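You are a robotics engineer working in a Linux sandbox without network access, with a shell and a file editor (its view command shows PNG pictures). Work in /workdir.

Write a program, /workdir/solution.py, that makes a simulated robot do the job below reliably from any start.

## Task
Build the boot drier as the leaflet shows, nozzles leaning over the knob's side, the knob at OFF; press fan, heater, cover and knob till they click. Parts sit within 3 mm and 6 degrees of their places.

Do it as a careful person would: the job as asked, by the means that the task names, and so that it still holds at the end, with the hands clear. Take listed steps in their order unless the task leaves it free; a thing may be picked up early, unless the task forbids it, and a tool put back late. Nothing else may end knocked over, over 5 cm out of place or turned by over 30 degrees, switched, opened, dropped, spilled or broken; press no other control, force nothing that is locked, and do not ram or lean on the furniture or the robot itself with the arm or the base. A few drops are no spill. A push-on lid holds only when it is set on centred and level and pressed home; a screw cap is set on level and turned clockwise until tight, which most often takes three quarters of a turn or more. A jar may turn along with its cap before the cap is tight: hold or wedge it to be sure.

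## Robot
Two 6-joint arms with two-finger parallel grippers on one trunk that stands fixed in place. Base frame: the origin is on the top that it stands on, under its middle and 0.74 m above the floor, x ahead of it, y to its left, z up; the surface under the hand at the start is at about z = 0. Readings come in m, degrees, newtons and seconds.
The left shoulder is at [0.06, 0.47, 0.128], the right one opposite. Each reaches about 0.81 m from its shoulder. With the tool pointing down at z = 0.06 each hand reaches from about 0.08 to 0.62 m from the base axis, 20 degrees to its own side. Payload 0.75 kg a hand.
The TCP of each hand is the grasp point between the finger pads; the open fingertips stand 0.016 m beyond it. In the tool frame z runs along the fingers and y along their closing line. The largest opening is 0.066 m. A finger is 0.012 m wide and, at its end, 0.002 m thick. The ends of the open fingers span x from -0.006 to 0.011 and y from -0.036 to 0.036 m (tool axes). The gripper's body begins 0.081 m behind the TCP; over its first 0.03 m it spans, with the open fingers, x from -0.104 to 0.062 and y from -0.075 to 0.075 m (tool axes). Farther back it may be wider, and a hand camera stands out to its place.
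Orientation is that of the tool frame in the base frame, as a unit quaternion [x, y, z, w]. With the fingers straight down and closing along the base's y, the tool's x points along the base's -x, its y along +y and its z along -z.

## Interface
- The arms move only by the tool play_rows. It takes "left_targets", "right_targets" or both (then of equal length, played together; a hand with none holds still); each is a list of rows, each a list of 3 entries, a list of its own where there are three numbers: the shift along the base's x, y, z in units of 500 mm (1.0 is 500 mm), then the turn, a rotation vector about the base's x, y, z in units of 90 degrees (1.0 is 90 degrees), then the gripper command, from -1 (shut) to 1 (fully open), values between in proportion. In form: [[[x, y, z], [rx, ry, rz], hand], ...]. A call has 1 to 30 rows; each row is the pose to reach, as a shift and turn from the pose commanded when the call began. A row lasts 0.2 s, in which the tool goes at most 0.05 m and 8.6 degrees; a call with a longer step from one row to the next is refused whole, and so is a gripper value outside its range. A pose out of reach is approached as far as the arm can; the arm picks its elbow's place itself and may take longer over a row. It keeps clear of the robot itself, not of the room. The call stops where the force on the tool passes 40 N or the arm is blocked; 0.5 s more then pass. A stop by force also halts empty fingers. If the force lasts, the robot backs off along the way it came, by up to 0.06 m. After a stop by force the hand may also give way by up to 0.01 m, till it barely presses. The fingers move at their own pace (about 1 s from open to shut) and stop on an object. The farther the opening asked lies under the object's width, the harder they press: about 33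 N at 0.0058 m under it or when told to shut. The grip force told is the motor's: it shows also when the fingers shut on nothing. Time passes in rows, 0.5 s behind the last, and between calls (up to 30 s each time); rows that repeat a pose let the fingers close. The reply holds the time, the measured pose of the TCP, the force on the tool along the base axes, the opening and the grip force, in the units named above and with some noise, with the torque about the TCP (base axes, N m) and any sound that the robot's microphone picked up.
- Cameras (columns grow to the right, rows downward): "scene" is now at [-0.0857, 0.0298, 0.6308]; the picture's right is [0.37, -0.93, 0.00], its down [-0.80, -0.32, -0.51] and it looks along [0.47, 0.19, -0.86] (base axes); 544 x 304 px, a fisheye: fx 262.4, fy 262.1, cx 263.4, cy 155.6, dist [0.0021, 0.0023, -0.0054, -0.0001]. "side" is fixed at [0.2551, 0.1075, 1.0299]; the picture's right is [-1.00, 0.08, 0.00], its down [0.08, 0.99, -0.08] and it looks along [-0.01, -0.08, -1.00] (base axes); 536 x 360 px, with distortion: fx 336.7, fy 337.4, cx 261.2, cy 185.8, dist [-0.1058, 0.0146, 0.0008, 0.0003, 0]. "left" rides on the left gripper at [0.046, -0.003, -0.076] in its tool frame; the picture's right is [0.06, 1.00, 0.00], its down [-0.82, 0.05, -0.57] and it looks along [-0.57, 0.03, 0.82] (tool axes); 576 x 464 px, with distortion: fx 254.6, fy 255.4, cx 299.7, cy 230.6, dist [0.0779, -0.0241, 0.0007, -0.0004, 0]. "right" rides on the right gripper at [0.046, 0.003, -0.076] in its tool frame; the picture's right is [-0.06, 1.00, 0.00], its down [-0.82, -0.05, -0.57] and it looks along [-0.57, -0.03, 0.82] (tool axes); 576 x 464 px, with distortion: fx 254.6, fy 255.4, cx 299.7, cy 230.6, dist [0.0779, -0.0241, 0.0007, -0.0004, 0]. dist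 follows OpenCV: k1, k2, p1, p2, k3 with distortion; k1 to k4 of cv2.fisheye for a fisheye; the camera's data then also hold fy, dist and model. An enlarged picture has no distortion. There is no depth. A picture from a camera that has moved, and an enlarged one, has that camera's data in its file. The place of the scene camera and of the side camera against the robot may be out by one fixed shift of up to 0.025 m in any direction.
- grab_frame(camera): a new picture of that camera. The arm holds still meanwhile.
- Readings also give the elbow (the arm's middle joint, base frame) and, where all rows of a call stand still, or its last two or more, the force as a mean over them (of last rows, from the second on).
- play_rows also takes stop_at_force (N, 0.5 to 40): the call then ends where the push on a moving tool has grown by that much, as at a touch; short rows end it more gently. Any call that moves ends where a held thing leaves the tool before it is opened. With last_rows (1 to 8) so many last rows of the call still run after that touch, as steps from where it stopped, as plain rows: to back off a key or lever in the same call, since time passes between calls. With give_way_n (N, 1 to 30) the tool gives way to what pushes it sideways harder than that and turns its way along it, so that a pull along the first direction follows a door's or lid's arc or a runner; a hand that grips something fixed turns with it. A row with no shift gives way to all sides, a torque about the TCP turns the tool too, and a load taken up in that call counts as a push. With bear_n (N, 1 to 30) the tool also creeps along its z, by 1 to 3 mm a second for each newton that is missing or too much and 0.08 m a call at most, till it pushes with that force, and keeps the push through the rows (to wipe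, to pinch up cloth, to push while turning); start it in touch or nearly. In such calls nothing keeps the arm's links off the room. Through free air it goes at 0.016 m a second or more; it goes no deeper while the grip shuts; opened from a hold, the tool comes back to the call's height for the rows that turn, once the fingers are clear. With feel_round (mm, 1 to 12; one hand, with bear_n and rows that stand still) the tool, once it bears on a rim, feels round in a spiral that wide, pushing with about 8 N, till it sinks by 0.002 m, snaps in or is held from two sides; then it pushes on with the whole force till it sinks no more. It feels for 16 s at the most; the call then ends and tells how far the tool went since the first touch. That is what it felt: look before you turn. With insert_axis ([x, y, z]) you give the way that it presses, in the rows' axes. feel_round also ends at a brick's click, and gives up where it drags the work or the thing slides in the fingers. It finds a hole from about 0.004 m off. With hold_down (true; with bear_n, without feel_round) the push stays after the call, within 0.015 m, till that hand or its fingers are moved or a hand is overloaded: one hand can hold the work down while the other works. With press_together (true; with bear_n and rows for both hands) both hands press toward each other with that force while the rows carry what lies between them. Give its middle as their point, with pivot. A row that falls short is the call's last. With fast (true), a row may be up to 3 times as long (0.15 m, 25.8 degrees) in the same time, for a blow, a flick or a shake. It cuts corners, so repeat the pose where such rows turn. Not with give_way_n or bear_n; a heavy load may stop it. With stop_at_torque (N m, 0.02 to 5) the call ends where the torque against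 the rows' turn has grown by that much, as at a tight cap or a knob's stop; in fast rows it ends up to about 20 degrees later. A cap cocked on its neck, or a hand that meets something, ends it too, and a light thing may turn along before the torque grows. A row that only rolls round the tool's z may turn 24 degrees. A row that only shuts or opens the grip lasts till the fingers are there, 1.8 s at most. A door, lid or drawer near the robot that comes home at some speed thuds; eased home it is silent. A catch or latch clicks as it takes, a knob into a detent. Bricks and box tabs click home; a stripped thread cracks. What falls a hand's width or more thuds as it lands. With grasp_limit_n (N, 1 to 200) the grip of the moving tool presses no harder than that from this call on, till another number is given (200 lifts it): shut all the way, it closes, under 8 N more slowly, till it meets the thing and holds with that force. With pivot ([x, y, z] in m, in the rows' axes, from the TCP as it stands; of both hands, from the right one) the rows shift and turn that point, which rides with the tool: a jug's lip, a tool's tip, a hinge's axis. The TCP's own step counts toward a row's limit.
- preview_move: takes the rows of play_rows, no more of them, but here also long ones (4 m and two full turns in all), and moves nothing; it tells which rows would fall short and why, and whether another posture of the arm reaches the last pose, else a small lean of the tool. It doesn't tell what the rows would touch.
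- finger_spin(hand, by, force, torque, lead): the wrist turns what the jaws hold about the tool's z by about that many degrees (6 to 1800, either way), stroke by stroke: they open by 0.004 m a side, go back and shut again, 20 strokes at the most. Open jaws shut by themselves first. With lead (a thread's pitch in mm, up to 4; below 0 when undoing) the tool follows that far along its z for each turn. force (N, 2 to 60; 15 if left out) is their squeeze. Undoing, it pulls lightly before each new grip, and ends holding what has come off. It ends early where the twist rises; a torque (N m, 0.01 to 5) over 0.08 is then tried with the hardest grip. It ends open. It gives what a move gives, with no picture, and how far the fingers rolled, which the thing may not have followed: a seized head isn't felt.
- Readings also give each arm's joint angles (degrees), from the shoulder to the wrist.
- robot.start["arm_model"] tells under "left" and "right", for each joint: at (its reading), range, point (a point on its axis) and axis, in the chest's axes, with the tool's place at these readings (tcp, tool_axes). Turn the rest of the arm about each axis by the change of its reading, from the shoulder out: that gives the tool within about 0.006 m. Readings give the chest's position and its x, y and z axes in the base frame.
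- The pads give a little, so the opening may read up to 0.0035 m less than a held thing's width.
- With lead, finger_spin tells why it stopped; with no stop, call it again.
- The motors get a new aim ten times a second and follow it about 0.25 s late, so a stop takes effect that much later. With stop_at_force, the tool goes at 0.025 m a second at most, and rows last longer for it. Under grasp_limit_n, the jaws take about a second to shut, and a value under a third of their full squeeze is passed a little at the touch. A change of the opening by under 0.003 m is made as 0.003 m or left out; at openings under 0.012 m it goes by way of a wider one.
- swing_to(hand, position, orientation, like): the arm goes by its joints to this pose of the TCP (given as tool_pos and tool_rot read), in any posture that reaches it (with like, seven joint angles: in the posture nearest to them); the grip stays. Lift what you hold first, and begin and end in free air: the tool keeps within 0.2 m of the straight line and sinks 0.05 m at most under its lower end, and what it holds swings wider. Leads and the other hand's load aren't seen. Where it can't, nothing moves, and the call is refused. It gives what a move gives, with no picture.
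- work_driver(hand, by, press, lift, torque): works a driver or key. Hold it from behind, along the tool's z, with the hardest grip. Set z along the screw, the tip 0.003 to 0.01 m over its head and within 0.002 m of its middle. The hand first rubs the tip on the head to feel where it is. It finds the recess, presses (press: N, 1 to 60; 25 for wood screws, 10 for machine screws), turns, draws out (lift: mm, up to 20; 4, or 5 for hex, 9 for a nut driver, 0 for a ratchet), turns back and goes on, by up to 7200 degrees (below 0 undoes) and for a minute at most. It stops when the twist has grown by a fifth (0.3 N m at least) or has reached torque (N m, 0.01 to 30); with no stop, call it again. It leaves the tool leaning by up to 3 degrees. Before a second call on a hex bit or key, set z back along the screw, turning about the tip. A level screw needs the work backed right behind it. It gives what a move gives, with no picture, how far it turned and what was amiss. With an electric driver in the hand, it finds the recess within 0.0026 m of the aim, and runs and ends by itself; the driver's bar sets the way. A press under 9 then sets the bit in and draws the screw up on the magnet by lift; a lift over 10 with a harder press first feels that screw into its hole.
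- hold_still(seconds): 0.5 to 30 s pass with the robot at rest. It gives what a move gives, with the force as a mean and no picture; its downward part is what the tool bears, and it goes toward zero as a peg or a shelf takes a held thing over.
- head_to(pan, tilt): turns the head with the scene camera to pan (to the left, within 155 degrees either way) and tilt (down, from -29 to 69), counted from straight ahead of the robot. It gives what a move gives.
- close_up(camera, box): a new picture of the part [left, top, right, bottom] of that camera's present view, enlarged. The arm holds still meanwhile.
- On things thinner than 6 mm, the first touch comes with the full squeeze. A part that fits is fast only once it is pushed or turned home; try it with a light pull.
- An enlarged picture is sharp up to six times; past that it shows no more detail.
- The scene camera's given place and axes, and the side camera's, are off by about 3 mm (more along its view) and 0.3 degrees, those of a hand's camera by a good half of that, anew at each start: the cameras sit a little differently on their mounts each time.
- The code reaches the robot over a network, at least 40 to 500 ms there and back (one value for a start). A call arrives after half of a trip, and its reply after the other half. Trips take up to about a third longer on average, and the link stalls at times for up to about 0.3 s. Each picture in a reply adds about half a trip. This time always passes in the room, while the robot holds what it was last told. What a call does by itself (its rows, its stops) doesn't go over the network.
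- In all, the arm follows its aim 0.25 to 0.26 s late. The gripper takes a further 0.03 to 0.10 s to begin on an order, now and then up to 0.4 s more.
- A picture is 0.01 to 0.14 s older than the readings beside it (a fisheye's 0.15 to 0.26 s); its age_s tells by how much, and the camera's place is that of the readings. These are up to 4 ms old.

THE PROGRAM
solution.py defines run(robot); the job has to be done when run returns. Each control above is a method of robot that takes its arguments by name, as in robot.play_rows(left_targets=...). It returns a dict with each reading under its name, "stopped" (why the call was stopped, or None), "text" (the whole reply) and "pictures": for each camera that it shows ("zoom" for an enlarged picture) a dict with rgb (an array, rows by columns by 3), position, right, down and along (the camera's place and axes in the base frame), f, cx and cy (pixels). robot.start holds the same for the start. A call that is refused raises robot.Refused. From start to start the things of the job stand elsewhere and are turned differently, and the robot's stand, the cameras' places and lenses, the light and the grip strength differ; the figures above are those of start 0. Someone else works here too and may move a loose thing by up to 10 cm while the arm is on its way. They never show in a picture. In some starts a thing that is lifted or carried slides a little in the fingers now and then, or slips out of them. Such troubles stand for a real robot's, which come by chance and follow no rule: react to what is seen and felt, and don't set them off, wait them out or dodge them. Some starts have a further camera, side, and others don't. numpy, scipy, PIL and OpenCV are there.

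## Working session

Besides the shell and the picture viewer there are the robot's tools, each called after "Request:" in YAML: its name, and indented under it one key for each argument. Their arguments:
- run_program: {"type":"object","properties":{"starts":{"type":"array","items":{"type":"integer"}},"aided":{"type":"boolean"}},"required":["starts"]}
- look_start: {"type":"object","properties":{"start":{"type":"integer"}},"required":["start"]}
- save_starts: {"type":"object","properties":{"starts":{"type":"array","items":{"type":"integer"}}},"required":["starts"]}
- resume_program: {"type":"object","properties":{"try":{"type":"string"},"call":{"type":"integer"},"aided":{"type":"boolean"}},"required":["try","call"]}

Start 0 reads:
clock: 0.0
left_tool_pos: [0.344, 0.0772, 0.228]
left_tool_rot: [0.003, 1.0, 0.007, -0.005]
left_ft_force: [-0.4, -0.7, 0.1]
left_ft_torque: [0.01, 0.03, 0.0]
left_finger_gap: 0.0659
left_finger_force: 0.0
left_joint angles: [54.1, 28.4, 0.0, 49.2, 0.1, 103.4, 53.7]
left_elbow: [0.1739, 0.3122, 0.3639]
right_tool_pos: [0.3256, -0.2621, 0.23]
right_tool_rot: [-0.002, 1.0, -0.004, -0.004]
right_ft_force: [-0.5, -0.1, 0.8]
right_ft_torque: [0.0, 0.02, -0.03]
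right_finger_gap: 0.0659
right_finger_force: 0.1
right_joint angles: [38.1, -3.8, 0.0, 94.0, -0.1, 90.5, 37.8]
right_elbow: [0.0909, -0.4449, 0.4311]
chest position: [-0.0001, 0.0001, 0.1282]
chest axes: [[1.0, 0.0004, 0.0], [-0.0004, 1.0, 0.0], [0.0, 0.0, 1.0]]
head pan, tilt: [21.9, 59.3]
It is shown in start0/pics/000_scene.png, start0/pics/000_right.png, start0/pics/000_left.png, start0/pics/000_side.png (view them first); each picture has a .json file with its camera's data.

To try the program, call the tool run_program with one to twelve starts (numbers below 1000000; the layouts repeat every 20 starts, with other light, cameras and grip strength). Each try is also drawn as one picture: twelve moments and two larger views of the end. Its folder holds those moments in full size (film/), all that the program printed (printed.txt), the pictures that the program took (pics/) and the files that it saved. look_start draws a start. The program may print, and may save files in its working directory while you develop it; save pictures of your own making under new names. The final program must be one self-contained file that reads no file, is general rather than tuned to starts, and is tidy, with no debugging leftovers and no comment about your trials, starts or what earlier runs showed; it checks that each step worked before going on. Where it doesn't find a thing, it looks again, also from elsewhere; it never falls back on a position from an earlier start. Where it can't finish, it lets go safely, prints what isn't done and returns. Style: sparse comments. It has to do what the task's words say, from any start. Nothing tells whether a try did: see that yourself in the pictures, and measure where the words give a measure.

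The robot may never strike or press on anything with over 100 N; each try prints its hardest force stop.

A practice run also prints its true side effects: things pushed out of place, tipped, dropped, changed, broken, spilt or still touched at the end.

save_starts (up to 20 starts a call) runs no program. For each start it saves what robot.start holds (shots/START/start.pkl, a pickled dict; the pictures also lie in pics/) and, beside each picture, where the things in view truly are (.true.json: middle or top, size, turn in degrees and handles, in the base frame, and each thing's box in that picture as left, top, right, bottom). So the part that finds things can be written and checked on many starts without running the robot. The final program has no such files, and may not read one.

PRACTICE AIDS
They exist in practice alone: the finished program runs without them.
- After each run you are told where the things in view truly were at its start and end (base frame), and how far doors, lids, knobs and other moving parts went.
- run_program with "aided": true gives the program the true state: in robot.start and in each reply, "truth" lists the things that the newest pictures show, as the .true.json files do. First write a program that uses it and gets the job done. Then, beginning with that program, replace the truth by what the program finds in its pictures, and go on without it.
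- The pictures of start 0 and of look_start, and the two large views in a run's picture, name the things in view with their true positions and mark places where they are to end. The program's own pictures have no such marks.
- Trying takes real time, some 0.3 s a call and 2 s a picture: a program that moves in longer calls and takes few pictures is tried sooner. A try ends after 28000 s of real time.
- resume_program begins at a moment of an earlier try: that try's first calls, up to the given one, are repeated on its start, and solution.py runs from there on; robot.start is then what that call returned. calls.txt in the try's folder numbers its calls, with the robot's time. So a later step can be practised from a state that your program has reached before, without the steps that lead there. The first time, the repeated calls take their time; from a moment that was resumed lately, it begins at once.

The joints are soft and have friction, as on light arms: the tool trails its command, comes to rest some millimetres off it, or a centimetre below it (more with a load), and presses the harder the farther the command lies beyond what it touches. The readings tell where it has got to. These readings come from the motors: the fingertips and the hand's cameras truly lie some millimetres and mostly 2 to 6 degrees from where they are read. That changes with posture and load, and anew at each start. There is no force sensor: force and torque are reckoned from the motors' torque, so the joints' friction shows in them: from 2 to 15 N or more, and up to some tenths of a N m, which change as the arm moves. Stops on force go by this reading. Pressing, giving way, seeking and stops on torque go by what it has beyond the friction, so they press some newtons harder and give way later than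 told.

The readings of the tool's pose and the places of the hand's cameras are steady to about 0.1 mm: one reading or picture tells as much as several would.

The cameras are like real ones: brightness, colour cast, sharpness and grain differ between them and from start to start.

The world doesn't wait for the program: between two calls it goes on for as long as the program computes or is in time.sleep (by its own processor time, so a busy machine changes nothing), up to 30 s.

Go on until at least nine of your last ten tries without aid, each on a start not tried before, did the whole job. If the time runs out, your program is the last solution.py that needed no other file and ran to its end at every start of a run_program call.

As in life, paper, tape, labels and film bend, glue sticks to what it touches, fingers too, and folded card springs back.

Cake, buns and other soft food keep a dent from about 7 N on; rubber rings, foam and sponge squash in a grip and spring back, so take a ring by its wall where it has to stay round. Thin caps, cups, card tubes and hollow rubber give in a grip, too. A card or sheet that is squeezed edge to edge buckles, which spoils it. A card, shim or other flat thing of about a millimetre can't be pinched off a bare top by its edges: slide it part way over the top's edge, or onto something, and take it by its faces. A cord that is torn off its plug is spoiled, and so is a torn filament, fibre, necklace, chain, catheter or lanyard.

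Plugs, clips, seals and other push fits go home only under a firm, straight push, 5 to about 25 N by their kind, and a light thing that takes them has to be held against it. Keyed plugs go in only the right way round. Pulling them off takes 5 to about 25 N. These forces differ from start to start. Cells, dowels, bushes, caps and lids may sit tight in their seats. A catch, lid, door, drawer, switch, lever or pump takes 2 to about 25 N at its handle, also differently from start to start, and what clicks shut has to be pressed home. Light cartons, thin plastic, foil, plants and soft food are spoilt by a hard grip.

```bash
cd /workdir; ls -laR . | head -50; cat start0/pics/*.json; nproc; free -g; python3 -V; pip list 2>/dev/null
```

```text
.:
total 16
drwxr-xr-x  4 agent agent 4096 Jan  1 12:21 .
drwxr-xr-x 22 root  root  4096 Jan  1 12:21 ..
drwxr-xr-x  2 agent agent 4096 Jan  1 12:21 pics
drwxr-xr-x  3 agent agent 4096 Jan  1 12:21 start0

./pics:
total 8
drwxr-xr-x 2 agent agent 4096 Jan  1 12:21 .
drwxr-xr-x 4 agent agent 4096 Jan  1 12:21 ..

./start0:
total 12
drwxr-xr-x 3 agent agent 4096 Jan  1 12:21 .
drwxr-xr-x 4 agent agent 4096 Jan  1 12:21 ..
drwxr-xr-x 2 agent agent 4096 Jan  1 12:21 pics

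./start0/pics:
total 1292
drwxr-xr-x 2 agent agent   4096 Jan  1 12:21 .
drwxr-xr-x 3 agent agent   4096 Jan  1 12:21 ..
-rw-r--r-- 1 agent agent    275 Jan  1  1970 000_left.json
-rw-r--r-- 1 agent agent 383533 Jan  1  1970 000_left.png
-rw-r--r-- 1 agent agent    280 Jan  1  1970 000_right.json
-rw-r--r-- 1 agent agent 364951 Jan  1  1970 000_right.png
-rw-r--r-- 1 agent agent    276 Jan  1  1970 000_scene.json
-rw-r--r-- 1 agent agent 253718 Jan  1  1970 000_scene.png
-rw-r--r-- 1 agent agent    276 Jan  1  1970 000_side.json
-rw-r--r-- 1 agent agent 290649 Jan  1  1970 000_side.png
{"position": [0.298, 0.0741, 0.3034], "right": [-0.0551, 0.9984, 0.014], "down": [0.8226, 0.0374, 0.5674], "along": [0.5659, 0.0427, -0.8233], "f": 254.6, "cx": 299.7, "cy": 230.6, "fy": 255.4, "dist": [0.0779, -0.0241, 0.0007, -0.0004, 0], "model": "radial", "age_s": 0.032}{"position": [0.2797, -0.2577, 0.3062], "right": [0.0546, 0.9984, -0.0099], "down": [0.8217, -0.0393, 0.5686], "along": [0.5673, -0.0392, -0.8226], "f": 254.6, "cx": 299.7, "cy": 230.6, "fy": 255.4, "dist": [0.0779, -0.0241, 0.0007, -0.0004, 0], "model": "radial", "age_s": 0.028}{"position": [-0.0857, 0.0298, 0.6308], "right": [0.3728, -0.9279, 0.0], "down": [-0.7982, -0.3207, -0.5099], "along": [0.4732, 0.1901, -0.8602], "f": 262.4, "cx": 263.4, "cy": 155.6, "fy": 262.1, "dist": [0.0021, 0.0023, -0.0054, -0.0001], "model": "fisheye", "age_s": 0.257}{"position": [0.2551, 0.1075, 1.0299], "right": [-0.9971, 0.0766, 0.0], "down": [0.0763, 0.9935, -0.0848], "along": [-0.0065, -0.0846, -0.9964], "f": 336.7, "cx": 261.2, "cy": 185.8, "fy": 337.4, "dist": [-0.1058, 0.0146, 0.0008, 0.0003, 0], "model": "radial", "age_s": 0.058}2
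               total        used        free      shared  buff/cache   available
Mem:               3           0           3           0           0           3
Swap:              0           0           0
Python 3.13.15
```

View /workdir/start0/pics/000_scene.png

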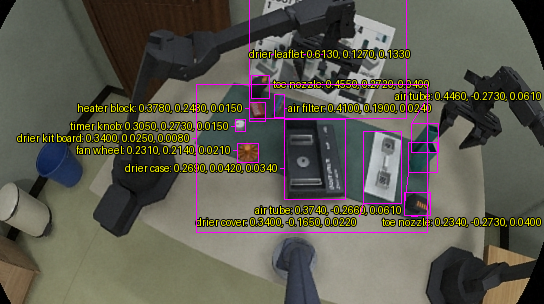

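View /workdir/start0/pics/000_right.png

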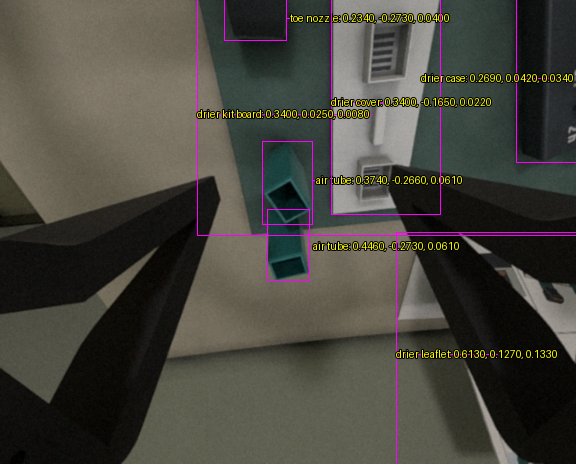

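View /workdir/start0/pics/000_left.png

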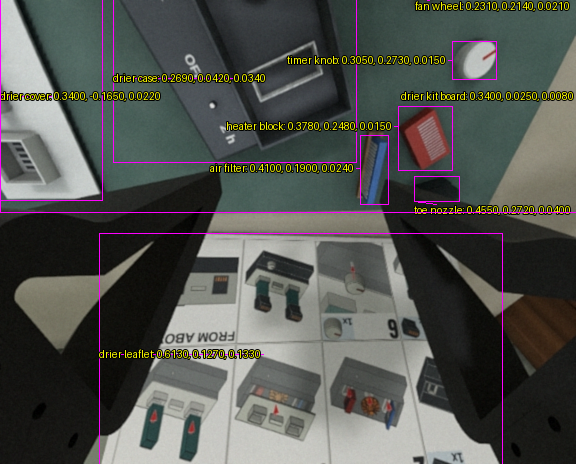

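View /workdir/start0/pics/000_side.png

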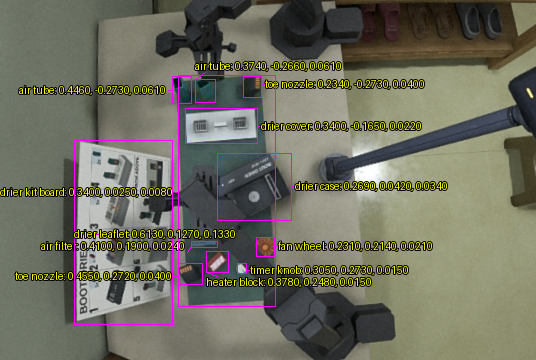

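Request:
save_starts:
  starts: [0,1,2,3,4,5,6,7,8,9,10,11,12,13,14,15,16,17,18,19]

```text
shots/0: start.pkl, pics/000_scene.true.json, pics/000_right.true.json, pics/000_left.true.json, pics/000_side.true.json
shots/1: start.pkl, pics/000_scene.true.json, pics/000_right.true.json, pics/000_left.true.json, pics/000_side.true.json
shots/2: start.pkl, pics/000_scene.true.json, pics/000_right.true.json, pics/000_left.true.json, pics/000_side.true.json
shots/3: start.pkl, pics/000_scene.true.json, pics/000_right.true.json, pics/000_left.true.json, pics/000_side.true.json
shots/4: start.pkl, pics/000_scene.true.json, pics/000_right.true.json, pics/000_left.true.json, pics/000_side.true.json
shots/5: start.pkl, pics/000_scene.true.json, pics/000_right.true.json, pics/000_left.true.json, pics/000_side.true.json
shots/6: start.pkl, pics/000_scene.true.json, pics/000_right.true.json, pics/000_left.true.json, pics/000_side.true.json
shots/7: start.pkl, pics/000_scene.true.json, pics/000_right.true.json, pics/000_left.true.json, pics/000_side.true.json
shots/8: start.pkl, pics/000_scene.true.json, pics/000_right.true.json, pics/000_left.true.json, pics/000_side.true.json
shots/9: start.pkl, pics/000_scene.true.json, pics/000_right.true.json, pics/000_left.true.json, pics/000_side.true.json
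shots/10: start.pkl, pics/000_scene.true.json, pics/000_right.true.json, pics/000_left.true.json, pics/000_side.true.json
shots/11: start.pkl, pics/000_scene.true.json, pics/000_right.true.json, pics/000_left.true.json, pics/000_side.true.json
shots/12: start.pkl, pics/000_scene.true.json, pics/000_right.true.json, pics/000_left.true.json, pics/000_side.true.json
shots/13: start.pkl, pics/000_scene.true.json, pics/000_right.true.json, pics/000_left.true.json, pics/000_side.true.json
shots/14: start.pkl, pics/000_scene.true.json, pics/000_right.true.json, pics/000_left.true.json, pics/000_side.true.json
shots/15: start.pkl, pics/000_scene.true.json, pics/000_right.true.json, pics/000_left.true.json, pics/000_side.true.json
shots/16: start.pkl, pics/000_scene.true.json, pics/000_right.true.json, pics/000_left.true.json, pics/000_side.true.json
shots/17: start.pkl, pics/000_scene.true.json, pics/000_right.true.json, pics/000_left.true.json, pics/000_side.true.json
shots/18: start.pkl, pics/000_scene.true.json, pics/000_right.true.json, pics/000_left.true.json, pics/000_side.true.json
shots/19: start.pkl, pics/000_scene.true.json, pics/000_right.true.json, pics/000_left.true.json, pics/000_side.true.json
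```

```bash
cd /workdir; python3 -c "
import numpy, scipy, PIL, cv2; print(numpy.__version__, scipy.__version__, PIL.__version__, cv2.__version__)
"; python3 -c "import matplotlib" ; python3 -c "import torch"; python3 -c "import numba"; python3 -c "import sklearn"; which gcc g++ cc clang; ls shots shots/0 shots/0/pics
```

```text
2.3.5 1.16.1 12.3.0 4.12.0
shots:
0
1
10
11
12
13
14
15
16
17
18
19
2
3
4
5
6
7
8
9

shots/0:
pics
start.pkl

shots/0/pics:
000_left.json
000_left.png
000_left.true.json
000_right.json
000_right.png
000_right.true.json
000_scene.json
000_scene.png
000_scene.true.json
000_side.json
000_side.png
000_side.true.jsonTraceback (most recent call last):
  File "<string>", line 1, in <module>
    import matplotlib
ModuleNotFoundError: No module named 'matplotlib'
Traceback (most recent call last):
  File "<string>", line 1, in <module>
    import torch
ModuleNotFoundError: No module named 'torch'
Traceback (most recent call last):
  File "<string>", line 1, in <module>
    import numba
ModuleNotFoundError: No module named 'numba'
Traceback (most recent call last):
  File "<string>", line 1, in <module>
    import sklearn
ModuleNotFoundError: No module named 'sklearn'
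which: no gcc in (/usr/local/sbin:/usr/local/bin:/usr/sbin:/usr/bin:/sbin:/bin)
which: no g++ in (/usr/local/sbin:/usr/local/bin:/usr/sbin:/usr/bin:/sbin:/bin)
which: no cc in (/usr/local/sbin:/usr/local/bin:/usr/sbin:/usr/bin:/sbin:/bin)
which: no clang in (/usr/local/sbin:/usr/local/bin:/usr/sbin:/usr/bin:/sbin:/bin)
```

```bash
cd /workdir; cat shots/0/pics/000_scene.true.json; echo; python3 -c "
import pickle,numpy as np
d=pickle.load(open('shots/0/start.pkl','rb'))
for k,v in d.items():
    if k=='pictures':
        for c,p in v.items(): print(c,{a:(b.shape if a=='rgb' else b) for a,b in p.items()})
    else: print(k,':',v)
"; ls shots/*/pics/000_side.png
```

```text
{"time_s": 0.0, "things": [{"name": "drier case", "centre": [0.269, 0.042, 0.034], "size": [0.216, 0.147, 0.055], "yaw": 23.0, "tilt": 0, "foot_top_z": [0.006, 0.061], "box": [284, 119, 345, 199]}, {"name": "air filter", "centre": [0.41, 0.19, 0.024], "size": [0.008, 0.072, 0.035], "yaw": -90.0, "tilt": 0, "foot_top_z": [0.006, 0.041], "box": [274, 94, 284, 117]}, {"name": "air tube", "centre": [0.446, -0.273, 0.061], "size": [0.036, 0.028, 0.11], "yaw": 100.0, "tilt": 0, "foot_top_z": [0.006, 0.116], "box": [411, 123, 438, 152]}, {"name": "toe nozzle", "centre": [0.455, 0.272, 0.04], "size": [0.043, 0.056, 0.068], "yaw": 17.0, "tilt": 0, "foot_top_z": [0.006, 0.074], "box": [251, 75, 269, 98]}, {"name": "air tube", "centre": [0.374, -0.266, 0.061], "size": [0.036, 0.028, 0.11], "yaw": -155.0, "tilt": 0, "foot_top_z": [0.006, 0.116], "box": [408, 142, 437, 172]}, {"name": "toe nozzle", "centre": [0.234, -0.273, 0.04], "size": [0.043, 0.056, 0.068], "yaw": -96.0, "tilt": 0, "foot_top_z": [0.006, 0.074], "box": [404, 192, 430, 215]}, {"name": "fan wheel", "centre": [0.231, 0.214, 0.021], "size": [0.058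, 0.058, 0.029], "yaw": 120.0, "tilt": 0, "foot_top_z": [0.006, 0.035], "box": [237, 143, 258, 162]}, {"name": "heater block", "centre": [0.378, 0.248, 0.015], "size": [0.018, 0.056, 0.034], "yaw": -178.0, "tilt": 90, "foot_top_z": [0.006, 0.024], "box": [249, 102, 265, 121]}, {"name": "drier cover", "centre": [0.34, -0.165, 0.022], "size": [0.216, 0.092, 0.032], "yaw": 0.0, "tilt": 0, "foot_top_z": [0.006, 0.039], "box": [363, 131, 401, 203]}, {"name": "timer knob", "centre": [0.305, 0.273, 0.015], "size": [0.03, 0.03, 0.018], "yaw": -54.0, "tilt": 0, "foot_top_z": [0.006, 0.025], "box": [235, 119, 245, 131]}, {"name": "drier kit board", "centre": [0.34, 0.025, 0.008], "size": [0.7, 0.27, 0.016], "yaw": -90.0, "tilt": 0, "foot_top_z": [0.0, 0.016], "box": [196, 84, 427, 232]}, {"name": "drier leaflet", "centre": [0.613, 0.127, 0.133], "size": [0.42, 0.193, 0.265], "yaw": -94.0, "tilt": 0, "foot_top_z": [0.0, 0.265], "box": [249, -8, 406, 118]}]}
stopped : None
text : clock: 0.0
left_tool_pos: [0.344, 0.0772, 0.228]
left_tool_rot: [0.003, 1.0, 0.007, -0.005]
left_ft_force: [-0.4, -0.7, 0.1]
left_ft_torque: [0.01, 0.03, 0.0]
left_finger_gap: 0.0659
left_finger_force: 0.0
left_joint angles: [54.1, 28.4, 0.0, 49.2, 0.1, 103.4, 53.7]
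left_elbow: [0.1739, 0.3122, 0.3639]
right_tool_pos: [0.3256, -0.2621, 0.23]
right_tool_rot: [-0.002, 1.0, -0.004, -0.004]
right_ft_force: [-0.5, -0.1, 0.8]
right_ft_torque: [0.0, 0.02, -0.03]
right_finger_gap: 0.0659
right_finger_force: 0.1
right_joint angles: [38.1, -3.8, 0.0, 94.0, -0.1, 90.5, 37.8]
right_elbow: [0.0909, -0.4449, 0.4311]
chest position: [-0.0001, 0.0001, 0.1282]
chest axes: [[1.0, 0.0004, 0.0], [-0.0004, 1.0, 0.0], [0.0, 0.0, 1.0]]
head pan, tilt: [21.9, 59.3]
clock : 0.0
left_tool_pos : [0.344, 0.0772, 0.228]
left_tool_rot : [0.003, 1.0, 0.007, -0.005]
left_ft_force : [-0.4, -0.7, 0.1]
left_ft_torque : [0.01, 0.03, 0.0]
left_finger_gap : 0.0659
left_finger_force : 0.0
left_joint angles : [54.1, 28.4, 0.0, 49.2, 0.1, 103.4, 53.7]
left_elbow : [0.1739, 0.3122, 0.3639]
right_tool_pos : [0.3256, -0.2621, 0.23]
right_tool_rot : [-0.002, 1.0, -0.004, -0.004]
right_ft_force : [-0.5, -0.1, 0.8]
right_ft_torque : [0.0, 0.02, -0.03]
right_finger_gap : 0.0659
right_finger_force : 0.1
right_joint angles : [38.1, -3.8, 0.0, 94.0, -0.1, 90.5, 37.8]
right_elbow : [0.0909, -0.4449, 0.4311]
chest position : [-0.0001, 0.0001, 0.1282]
chest axes : [[1.0, 0.0004, 0.0], [-0.0004, 1.0, 0.0], [0.0, 0.0, 1.0]]
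head pan, tilt : [21.9, 59.3]
scene {'position': array([-0.0857,  0.0298,  0.6308]), 'right': array([ 0.3728, -0.9279,  0.    ]), 'down': array([-0.7982, -0.3207, -0.5099]), 'along': array([ 0.4732,  0.1901, -0.8602]), 'f': 262.4, 'cx': 263.4, 'cy': 155.6, 'fy': 262.1, 'dist': array([ 0.0021,  0.0023, -0.0054, -0.0001]), 'model': 'fisheye', 'age_s': 0.257, 'rgb': (304, 544, 3)}
right {'position': array([ 0.2797, -0.2577,  0.3062]), 'right': array([ 0.0546,  0.9984, -0.0099]), 'down': array([ 0.8217, -0.0393,  0.5686]), 'along': array([ 0.5673, -0.0392, -0.8226]), 'f': 254.6, 'cx': 299.7, 'cy': 230.6, 'fy': 255.4, 'dist': array([ 0.0779, -0.0241,  0.0007, -0.0004,  0.    ]), 'model': 'radial', 'age_s': 0.028, 'rgb': (464, 576, 3)}
left {'position': array([0.298 , 0.0741, 0.3034]), 'right': array([-0.0551,  0.9984,  0.014 ]), 'down': array([0.8226, 0.0374, 0.5674]), 'along': array([ 0.5659,  0.0427, -0.8233]), 'f': 254.6, 'cx': 299.7, 'cy': 230.6, 'fy': 255.4, 'dist': array([ 0.0779, -0.0241,  0.0007, -0.0004,  0.    ]), 'model': 'radial', 'age_s': 0.032, 'rgb': (464, 576, 3)}
side {'position': array([0.2551, 0.1075, 1.0299]), 'right': array([-0.9971,  0.0766,  0.    ]), 'down': array([ 0.0763,  0.9935, -0.0848]), 'along': array([-0.0065, -0.0846, -0.9964]), 'f': 336.7, 'cx': 261.2, 'cy': 185.8, 'fy': 337.4, 'dist': array([-0.1058,  0.0146,  0.0008,  0.0003,  0.    ]), 'model': 'radial', 'age_s': 0.058, 'rgb': (360, 536, 3)}
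arm_model : {'left': {'at': [54.11, 28.42, 0.0, 49.25, 0.05, 103.36, 53.75], 'range': [[-175.0, 175.0], [-104.0, 70.0], [0.0, 0.0], [2.0, 178.0], [-175.0, 175.0], [-105.0, 126.0], [-175.0, 175.0]], 'point': [[0.06, 0.47, -0.048], [0.06, 0.47, 0.0], [0.06, 0.47, 0.0], [0.1744, 0.3119, 0.2355], [0.2889, 0.1536, 0.2782], [0.3462, 0.0744, 0.2996], [0.345, 0.0759, 0.1949]], 'axis': [[0.0, 0.0, -1.0], [0.8102, 0.5862, 0.0], [0.0, 0.0, 0.0], [0.8102, 0.5862, 0.0], [-0.5727, 0.7915, -0.2135], [0.8103, 0.586, -0.0009], [0.0113, -0.0141, 0.9998]], 'slides': [False, False, False, False, False, False, False], 'tcp': [0.344, 0.0772, 0.0999], 'tool_axes': [[-0.9999, 0.0057, 0.0106], [0.0058, 0.9999, 0.014], [-0.0105, 0.014, -0.9998]]}, 'right': {'at': [38.09, -3.77, 0.0, 94.04, -0.06, 90.49, 37.82], 'range': [[-175.0, 175.0], [-104.0, 70.0], [0.0, 0.0], [2.0, 178.0], [-175.0, 175.0], [-105.0, 126.0], [-175.0, 175.0]], 'point': [[0.06, -0.47, -0.048], [0.06, -0.47, 0.0], [0.06, -0.47, 0.0], [0.0912, -0.4455, 0.3033], [0.2486, -0.3222, 0.3024], [0.3273, -0.2605, 0.3019], [0.3263, -0.2614, 0.1972]], 'axis': [[0.0, 0.0, 1.0], [-0.6169, 0.7871, 0.0], [0.0, 0.0, 0.0], [-0.6169, 0.7871, 0.0], [0.787, 0.6169, -0.0047], [-0.6169, 0.787, -0.001], [-0.0098, -0.0089, -0.9999]], 'slides': [False, False, False, False, False, False, False], 'tcp': [0.3255, -0.2622, 0.1022], 'tool_axes': [[-1.0, -0.0038, 0.009], [-0.0039, 1.0, -0.0089], [-0.009, -0.0089, -0.9999]]}}
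shots/0/pics/000_side.png
shots/1/pics/000_side.png
shots/10/pics/000_side.png
shots/11/pics/000_side.png
shots/12/pics/000_side.png
shots/13/pics/000_side.png
shots/14/pics/000_side.png
shots/15/pics/000_side.png
shots/16/pics/000_side.png
shots/17/pics/000_side.png
shots/18/pics/000_side.png
shots/19/pics/000_side.png
shots/2/pics/000_side.png
shots/3/pics/000_side.png
shots/4/pics/000_side.png
shots/5/pics/000_side.png
shots/6/pics/000_side.png
shots/7/pics/000_side.png
shots/8/pics/000_side.png
shots/9/pics/000_side.png
```

```bash
cd /workdir; mkdir -p v; python3 -c "
import cv2,numpy as np,json
for cam in ['scene','side']:
  for b in range(0,20,10):
    ims=[cv2.imread(f'shots/{i}/pics/000_{cam}.png') for i in range(b,b+10)]
    print([im.shape for im in ims])
    H=max(im.shape[0] for im in ims); W=max(im.shape[1] for im in ims)
    o=np.zeros((H*4,W*3,3),np.uint8)
    for k,im in enumerate(ims):
        o[k//3*H:k//3*H+im.shape[0],k%3*W:k%3*W+im.shape[1]]=im
    cv2.imwrite(f'v/{cam}{b}.png',o)
for i in range(20):
    print('start',i)
    T={}
    for cam in ['scene','side','left','right']:
        for t in json.load(open(f'shots/{i}/pics/000_{cam}.true.json'))['things']:
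            T[(t['name'],tuple(t['centre']))]=t
    for k in sorted(T):
        t=T[k]; print('   ',t['name'],t['centre'],t['size'],t['yaw'],t['tilt'])
" > v/truth.txt; head -120 v/truth.txt
```

```text
[(304, 544, 3), (304, 544, 3), (304, 544, 3), (304, 544, 3), (304, 544, 3), (304, 544, 3), (304, 544, 3), (304, 544, 3), (304, 544, 3), (304, 544, 3)]
[(304, 544, 3), (304, 544, 3), (304, 544, 3), (304, 544, 3), (304, 544, 3), (304, 544, 3), (304, 544, 3), (304, 544, 3), (304, 544, 3), (304, 544, 3)]
[(360, 536, 3), (360, 536, 3), (360, 536, 3), (360, 536, 3), (360, 536, 3), (360, 536, 3), (360, 536, 3), (360, 536, 3), (360, 536, 3), (360, 536, 3)]
[(360, 536, 3), (360, 536, 3), (360, 536, 3), (360, 536, 3), (360, 536, 3), (360, 536, 3), (360, 536, 3), (360, 536, 3), (360, 536, 3), (360, 536, 3)]
start 0
    air filter [0.41, 0.19, 0.024] [0.008, 0.072, 0.035] -90.0 0
    air tube [0.374, -0.266, 0.061] [0.036, 0.028, 0.11] -155.0 0
    air tube [0.446, -0.273, 0.061] [0.036, 0.028, 0.11] 100.0 0
    drier case [0.269, 0.042, 0.034] [0.216, 0.147, 0.055] 23.0 0
    drier cover [0.34, -0.165, 0.022] [0.216, 0.092, 0.032] 0.0 0
    drier kit board [0.34, 0.025, 0.008] [0.7, 0.27, 0.016] -90.0 0
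    drier leaflet [0.613, 0.127, 0.133] [0.42, 0.193, 0.265] -94.0 0
    fan wheel [0.231, 0.214, 0.021] [0.058, 0.058, 0.029] 120.0 0
    heater block [0.378, 0.248, 0.015] [0.018, 0.056, 0.034] -178.0 90
    timer knob [0.305, 0.273, 0.015] [0.03, 0.03, 0.018] -54.0 0
    toe nozzle [0.234, -0.273, 0.04] [0.043, 0.056, 0.068] -96.0 0
    toe nozzle [0.455, 0.272, 0.04] [0.043, 0.056, 0.068] 17.0 0
start 1
    air filter [0.41, 0.19, 0.024] [0.008, 0.072, 0.035] -90.0 0
    air tube [0.208, -0.04, 0.061] [0.036, 0.028, 0.11] -78.0 0
    air tube [0.447, -0.257, 0.061] [0.036, 0.028, 0.11] 94.0 0
    drier case [0.32, 0.025, 0.034] [0.216, 0.147, 0.055] -90.0 0
    drier cover [0.34, -0.165, 0.022] [0.216, 0.092, 0.032] 0.0 0
    drier kit board [0.34, 0.025, 0.008] [0.7, 0.27, 0.016] -90.0 0
    drier leaflet [0.603, 0.022, 0.133] [0.42, 0.193, 0.265] -92.0 0
    fan wheel [0.318, 0.195, 0.021] [0.058, 0.058, 0.029] 149.0 0
    heater block [0.269, 0.298, 0.015] [0.018, 0.056, 0.034] -180.0 90
    timer knob [0.195, 0.311, 0.013] [0.03, 0.03, 0.018] -142.0 15
    toe nozzle [0.296, -0.273, 0.04] [0.043, 0.056, 0.068] 74.0 0
    toe nozzle [0.371, 0.307, 0.04] [0.043, 0.056, 0.068] 78.0 0
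start 2
    air filter [0.41, 0.19, 0.024] [0.008, 0.072, 0.035] -90.0 0
    air tube [0.341, -0.256, 0.061] [0.036, 0.028, 0.11] -46.0 0
    air tube [0.438, -0.265, 0.061] [0.036, 0.028, 0.11] -80.0 0
    drier case [0.287, 0.061, 0.034] [0.216, 0.147, 0.055] 171.0 0
    drier cover [0.34, -0.165, 0.022] [0.216, 0.092, 0.032] 0.0 0
    drier kit board [0.34, 0.025, 0.008] [0.7, 0.27, 0.016] -90.0 0
    drier leaflet [0.6, 0.069, 0.133] [0.42, 0.193, 0.265] -92.0 0
    fan wheel [0.255, 0.212, 0.021] [0.058, 0.058, 0.029] 28.0 0
    heater block [0.423, 0.252, 0.015] [0.018, 0.056, 0.034] 175.0 90
    timer knob [0.23, 0.332, 0.015] [0.03, 0.03, 0.018] 45.0 0
    toe nozzle [0.194, -0.275, 0.039] [0.043, 0.056, 0.068] 167.0 16
    toe nozzle [0.428, 0.335, 0.04] [0.043, 0.056, 0.068] -108.0 0
start 3
    air filter [0.41, 0.19, 0.024] [0.008, 0.072, 0.035] -90.0 0
    air tube [0.274, -0.281, 0.061] [0.036, 0.028, 0.11] 111.0 0
    air tube [0.45, -0.27, 0.061] [0.036, 0.028, 0.11] 120.0 0
    drier case [0.313, 0.077, 0.034] [0.216, 0.147, 0.055] -178.0 0
    drier cover [0.34, -0.165, 0.022] [0.216, 0.092, 0.032] 0.0 0
    drier kit board [0.34, 0.025, 0.008] [0.7, 0.27, 0.016] -90.0 0
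    drier leaflet [0.6, 0.073, 0.133] [0.42, 0.193, 0.265] -90.0 0
    fan wheel [0.248, 0.221, 0.021] [0.058, 0.058, 0.029] 116.0 0
    heater block [0.41, 0.25, 0.023] [0.018, 0.056, 0.034] -90.0 0
    timer knob [0.325, 0.286, 0.015] [0.03, 0.03, 0.018] 118.0 0
    toe nozzle [0.19, -0.274, 0.038] [0.043, 0.056, 0.068] 157.0 13
    toe nozzle [0.413, 0.329, 0.04] [0.043, 0.056, 0.068] 95.0 0
start 4
    air filter [0.41, 0.24, 0.024] [0.008, 0.072, 0.035] -90.0 0
    air tube [0.324, -0.217, 0.061] [0.036, 0.028, 0.11] 70.0 0
    air tube [0.43, -0.23, 0.061] [0.036, 0.028, 0.11] -90.0 0
    drier case [0.267, 0.033, 0.032] [0.216, 0.147, 0.055] -1.0 1
    drier cover [0.34, -0.115, 0.022] [0.216, 0.092, 0.032] 0.0 0
    drier kit board [0.34, 0.075, 0.008] [0.7, 0.27, 0.016] -90.0 0
    drier leaflet [0.596, 0.07, 0.133] [0.42, 0.193, 0.265] -91.0 0
    fan wheel [0.262, 0.299, 0.021] [0.058, 0.058, 0.029] -141.0 0
    heater block [0.41, 0.3, 0.023] [0.018, 0.056, 0.034] -90.0 0
    timer knob [0.248, 0.185, 0.015] [0.03, 0.03, 0.018] 61.0 0
    toe nozzle [0.26, -0.23, 0.04] [0.043, 0.056, 0.068] -90.0 0
    toe nozzle [0.352, 0.351, 0.04] [0.043, 0.056, 0.068] -99.0 0
start 5
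    air filter [0.36, 0.14, 0.024] [0.008, 0.072, 0.035] -90.0 0
    air tube [0.287, -0.321, 0.061] [0.036, 0.028, 0.11] -18.0 0
    air tube [0.399, -0.327, 0.061] [0.036, 0.028, 0.11] -18.0 0
    drier case [0.27, -0.026, 0.034] [0.216, 0.147, 0.055] -15.0 0
    drier cover [0.29, -0.215, 0.022] [0.216, 0.092, 0.032] 0.0 0
    drier kit board [0.29, -0.025, 0.008] [0.7, 0.27, 0.016] -90.0 0
    drier leaflet [0.557, 0.065, 0.133] [0.42, 0.193, 0.265] -95.0 0
    fan wheel [0.208, 0.178, 0.021] [0.058, 0.058, 0.029] 19.0 0
    heater block [0.205, 0.255, 0.015] [0.018, 0.056, 0.034] -165.0 90
    timer knob [0.293, 0.219, 0.015] [0.03, 0.03, 0.018] 162.0 0
    toe nozzle [0.182, -0.323, 0.04] [0.043, 0.056, 0.068] 105.0 0
    toe nozzle [0.387, 0.212, 0.04] [0.043, 0.056, 0.068] -3.0 0
start 6
    air filter [0.41, 0.19, 0.024] [0.008, 0.072, 0.035] -90.0 0
    air tube [0.367, -0.266, 0.061] [0.036, 0.028, 0.11] 123.0 0
    air tube [0.43, -0.28, 0.061] [0.036, 0.028, 0.11] -90.0 0
    drier case [0.32, 0.025, 0.034] [0.216, 0.147, 0.055] -90.0 0
    drier cover [0.38, -0.155, 0.022] [0.216, 0.092, 0.032] 5.0 0
    drier kit board [0.34, 0.025, 0.008] [0.7, 0.27, 0.016] -90.0 0
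    drier leaflet [0.615, -0.001, 0.133] [0.42, 0.193, 0.265] -89.0 0
    fan wheel [0.273, 0.191, 0.021] [0.058, 0.058, 0.029] -24.0 0
    heater block [0.426, 0.248, 0.015] [0.018, 0.056, 0.034] -176.0 90
    timer knob [0.22, 0.27, 0.015] [0.03, 0.03, 0.018] -65.0 0
    toe nozzle [0.224, -0.26, 0.04] [0.043, 0.056, 0.068] 32.0 0
    toe nozzle [0.295, 0.327, 0.04] [0.043, 0.056, 0.068] -89.0 0
start 7
    air filter [0.41, 0.19, 0.024] [0.008, 0.072, 0.035] -90.0 0
    air tube [0.137, -0.157, 0.018] [0.036, 0.028, 0.11] -10.0 90
    air tube [0.357, -0.256, 0.061] [0.036, 0.028, 0.11] 117.0 0
    drier case [0.269, 0.081, 0.032] [0.216, 0.147, 0.055] -170.0 1
    drier cover [0.355, -0.105, 0.022] [0.216, 0.092, 0.032] 175.0 0
    drier kit board [0.34, 0.025, 0.008] [0.7, 0.27, 0.016] -90.0 0
    drier leaflet [0.617, -0.048, 0.133] [0.42, 0.193, 0.265] -89.0 0
    fan wheel [0.285, 0.22, 0.021] [0.058, 0.058, 0.029] -90.0 0
    heater block [0.41, 0.25, 0.023] [0.018, 0.056, 0.034] -90.0 0
    timer knob [0.211, 0.22, 0.015] [0.03, 0.03, 0.018] 79.0 0
    toe nozzle [0.26, -0.28, 0.04] [0.043, 0.056, 0.068] -90.0 0
    toe nozzle [0.366, 0.32, 0.04] [0.043, 0.056, 0.068] 25.0 0
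start 8
    air filter [0.41, 0.19, 0.024] [0.008, 0.072, 0.035] -90.0 0
    air tube [0.339, -0.282, 0.061] [0.036, 0.028, 0.11] 57.0 0
    air tube [0.395, -0.256, 0.061] [0.036, 0.028, 0.11] 90.0 0
    drier case [0.253, 0.03, 0.032] [0.216, 0.147, 0.055] 4.0 1
    drier cover [0.34, -0.165, 0.022] [0.216, 0.092, 0.032] 0.0 0
    drier kit board [0.34, 0.025, 0.008] [0.7, 0.27, 0.016] -90.0 0
    drier leaflet [0.611, 0.071, 0.133] [0.42, 0.193, 0.265] -86.0 0
    fan wheel [0.193, 0.318, 0.019] [0.058, 0.058, 0.029] 118.0 9
    heater block [0.282, 0.226, 0.015] [0.018, 0.056, 0.034] -176.0 90
    timer knob [0.329, 0.317, 0.015] [0.03, 0.03, 0.018] 95.0 0
    toe nozzle [0.212, -0.253, 0.04] [0.043, 0.056, 0.068] -80.0 0
```

View /workdir/v/scene0.png

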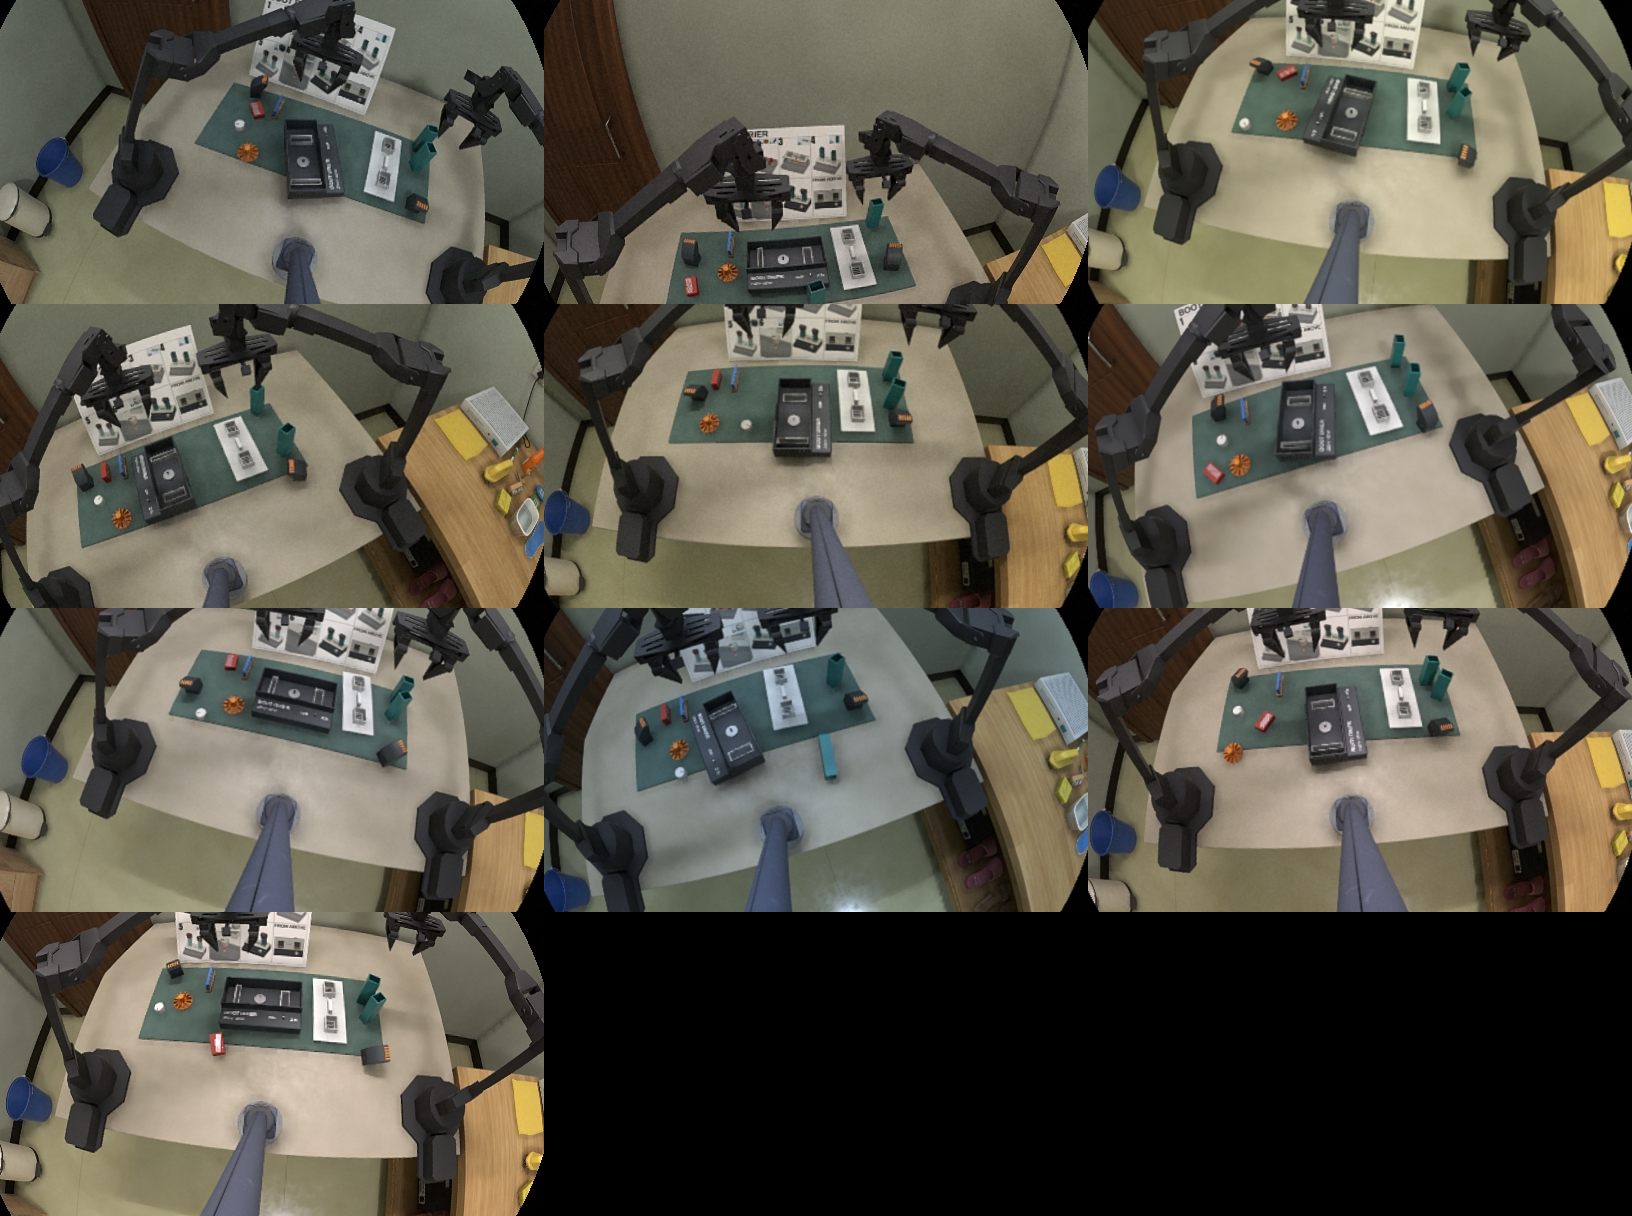

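```bash
cd /workdir; sed -n 121,300p v/truth.txt | grep -v "leaflet" | sed -E 's/\[0\.[0-9]+, 0\.[0-9]+, 0\.[0-9]+\] (-?[0-9.]+ [0-9]+)$/\1/'
```

```text
    toe nozzle [0.441, 0.318, 0.04] -35.0 0
start 9
    air filter [0.41, 0.19, 0.024] -90.0 0
    air tube [0.324, -0.278, 0.061] -55.0 0
    air tube [0.387, -0.274, 0.061] -109.0 0
    drier case [0.32, 0.025, 0.034] -90.0 0
    drier cover [0.34, -0.165, 0.022] 0.0 0
    drier kit board [0.34, 0.025, 0.008] -90.0 0
    fan wheel [0.334, 0.262, 0.021] 172.0 0
    heater block [0.198, 0.131, 0.014] -180.0 88
    timer knob [0.304, 0.328, 0.015] 0.0 0
    toe nozzle [0.194, -0.283, 0.038] 9.0 15
    toe nozzle [0.44, 0.31, 0.04] -63.0 0
start 10
    air filter [0.41, 0.19, 0.024] -90.0 0
    air tube [0.132, -0.203, 0.014] -69.0 90
    air tube [0.254, -0.285, 0.061] 5.0 0
    drier case [0.32, 0.025, 0.034] -90.0 0
    drier cover [0.34, -0.165, 0.022] 0.0 0
    drier kit board [0.34, 0.025, 0.008] -90.0 0
    fan wheel [0.314, 0.249, 0.021] -179.0 0
    heater block [0.41, 0.25, 0.023] -90.0 0
    timer knob [0.223, 0.286, 0.015] 27.0 0
    toe nozzle [0.164, -0.016, 0.018] -60.0 70
    toe nozzle [0.339, 0.326, 0.04] 27.0 0
start 11
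    air filter [0.41, 0.19, 0.024] -90.0 0
    air tube [0.365, -0.242, 0.061] 11.0 0
    air tube [0.43, -0.28, 0.061] -90.0 0
    drier case [0.22, 0.038, 0.034] -59.0 4
    drier cover [0.34, -0.165, 0.022] 0.0 0
    drier kit board [0.34, 0.025, 0.008] -90.0 0
    fan wheel [0.201, 0.245, 0.02] -38.0 12
    heater block [0.395, 0.253, 0.015] -179.0 90
    timer knob [0.294, 0.285, 0.015] 17.0 0
    toe nozzle [0.26, -0.28, 0.04] -90.0 0
    toe nozzle [0.394, 0.317, 0.04] -123.0 0
start 12
    air filter [0.41, 0.19, 0.024] -90.0 0
    air tube [0.327, -0.272, 0.061] 33.0 0
    air tube [0.383, -0.257, 0.061] 81.0 0
    drier case [0.311, 0.043, 0.034] 130.0 0
    drier cover [0.34, -0.165, 0.022] 0.0 0
    drier kit board [0.34, 0.025, 0.008] -90.0 0
    fan wheel [0.243, 0.222, 0.021] 97.0 0
    heater block [0.344, 0.246, 0.015] 178.0 90
    timer knob [0.199, 0.287, 0.014] -135.0 20
    toe nozzle [0.253, -0.255, 0.04] -172.0 0
    toe nozzle [0.379, 0.326, 0.04] -48.0 0
start 13
    air filter [0.36, 0.14, 0.024] -90.0 0
    air tube [0.274, -0.3, 0.061] -10.0 0
    air tube [0.348, -0.303, 0.061] -45.0 0
    drier case [0.27, -0.025, 0.034] -90.0 0
    drier cover [0.29, -0.215, 0.022] 0.0 0
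    drier kit board [0.29, -0.025, 0.008] -90.0 0
    fan wheel [0.167, 0.155, 0.021] -5.0 0
    heater block [0.272, 0.125, 0.015] -173.0 90
    timer knob [0.148, 0.272, 0.014] 126.0 19
    toe nozzle [0.178, -0.314, 0.04] 85.0 0
    toe nozzle [0.341, 0.277, 0.04] 134.0 0
start 14
    air filter [0.36, 0.14, 0.024] -90.0 0
    air tube [0.087, -0.078, 0.014] 78.0 90
    air tube [0.395, -0.291, 0.061] 169.0 0
    drier case [0.27, -0.025, 0.034] -90.0 0
    drier cover [0.29, -0.215, 0.022] 0.0 0
    drier kit board [0.29, -0.025, 0.008] -90.0 0
    fan wheel [0.189, 0.174, 0.021] -10.0 0
    heater block [0.401, 0.208, 0.015] -24.0 90
    timer knob [0.262, 0.12, 0.015] 160.0 0
    toe nozzle [0.18, -0.3, 0.04] 87.0 0
    toe nozzle [0.341, 0.276, 0.04] 50.0 0
start 15
    air filter [0.41, 0.19, 0.024] -90.0 0
    air tube [0.294, -0.268, 0.061] 47.0 0
    air tube [0.435, -0.256, 0.061] -175.0 0
    drier case [0.244, 0.055, 0.032] 175.0 1
    drier cover [0.37, -0.135, 0.022] -164.0 0
    drier kit board [0.34, 0.025, 0.008] -90.0 0
    fan wheel [0.194, 0.278, 0.019] -83.0 9
    heater block [0.302, 0.232, 0.015] 178.0 90
    timer knob [0.249, 0.165, 0.015] 6.0 0
    toe nozzle [0.207, -0.263, 0.04] -28.0 0
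    toe nozzle [0.405, 0.32, 0.04] -90.0 0
start 16
    air filter [0.41, 0.19, 0.024] -90.0 0
    air tube [0.355, -0.28, 0.061] -90.0 0
    air tube [0.43, -0.28, 0.061] -90.0 0
    drier case [0.228, 0.021, 0.032] -158.0 1
    drier cover [0.34, -0.165, 0.022] 0.0 0
    drier kit board [0.34, 0.025, 0.008] -90.0 0
    fan wheel [0.238, 0.329, 0.021] 34.0 0
    heater block [0.215, 0.24, 0.015] 168.0 90
    timer knob [0.349, 0.262, 0.015] -115.0 0
    toe nozzle [0.189, -0.282, 0.038] -4.0 11
    toe nozzle [0.405, 0.32, 0.04] -90.0 0
start 17
    air filter [0.41, 0.24, 0.024] -90.0 0
    air tube [0.33, -0.199, 0.061] 136.0 0
    air tube [0.43, -0.23, 0.061] -90.0 0
    drier case [0.311, 0.101, 0.034] -168.0 0
    drier cover [0.341, -0.072, 0.022] 171.0 0
    drier kit board [0.34, 0.075, 0.008] -90.0 0
    fan wheel [0.207, 0.27, 0.021] -59.0 0
    heater block [0.453, 0.303, 0.015] -10.0 90
    timer knob [0.303, 0.33, 0.015] 172.0 0
    toe nozzle [0.26, -0.23, 0.04] -90.0 0
    toe nozzle [0.376, 0.368, 0.04] -29.0 0
start 18
    air filter [0.41, 0.24, 0.024] -90.0 0
    air tube [0.207, 0.013, 0.061] -24.0 0
    air tube [0.315, -0.226, 0.061] -84.0 0
    drier case [0.32, 0.075, 0.034] -90.0 0
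    drier cover [0.34, -0.115, 0.022] 0.0 0
    drier kit board [0.34, 0.075, 0.008] -90.0 0
    fan wheel [0.293, 0.326, 0.021] -111.0 0
    heater block [0.231, 0.214, 0.015] 178.0 90
    timer knob [0.209, 0.336, 0.015] -66.0 0
    toe nozzle [0.225, -0.217, 0.04] -172.0 0
    toe nozzle [0.405, 0.37, 0.04] -90.0 0
start 19
    air filter [0.41, 0.19, 0.024] -90.0 0
    air tube [0.144, -0.259, 0.018] 17.0 90
    air tube [0.405, -0.272, 0.061] -30.0 0
    drier case [0.265, 0.018, 0.034] -24.0 2
    drier cover [0.34, -0.165, 0.022] 0.0 0
    drier kit board [0.34, 0.025, 0.008] -90.0 0
    fan wheel [0.317, 0.186, 0.021] -118.0 0
    heater block [0.214, 0.251, 0.015] 177.0 90
    timer knob [0.339, 0.296, 0.015] 18.0 0
    toe nozzle [0.293, -0.269, 0.04] -33.0 0
    toe nozzle [0.428, 0.279, 0.04] 56.0 0
```

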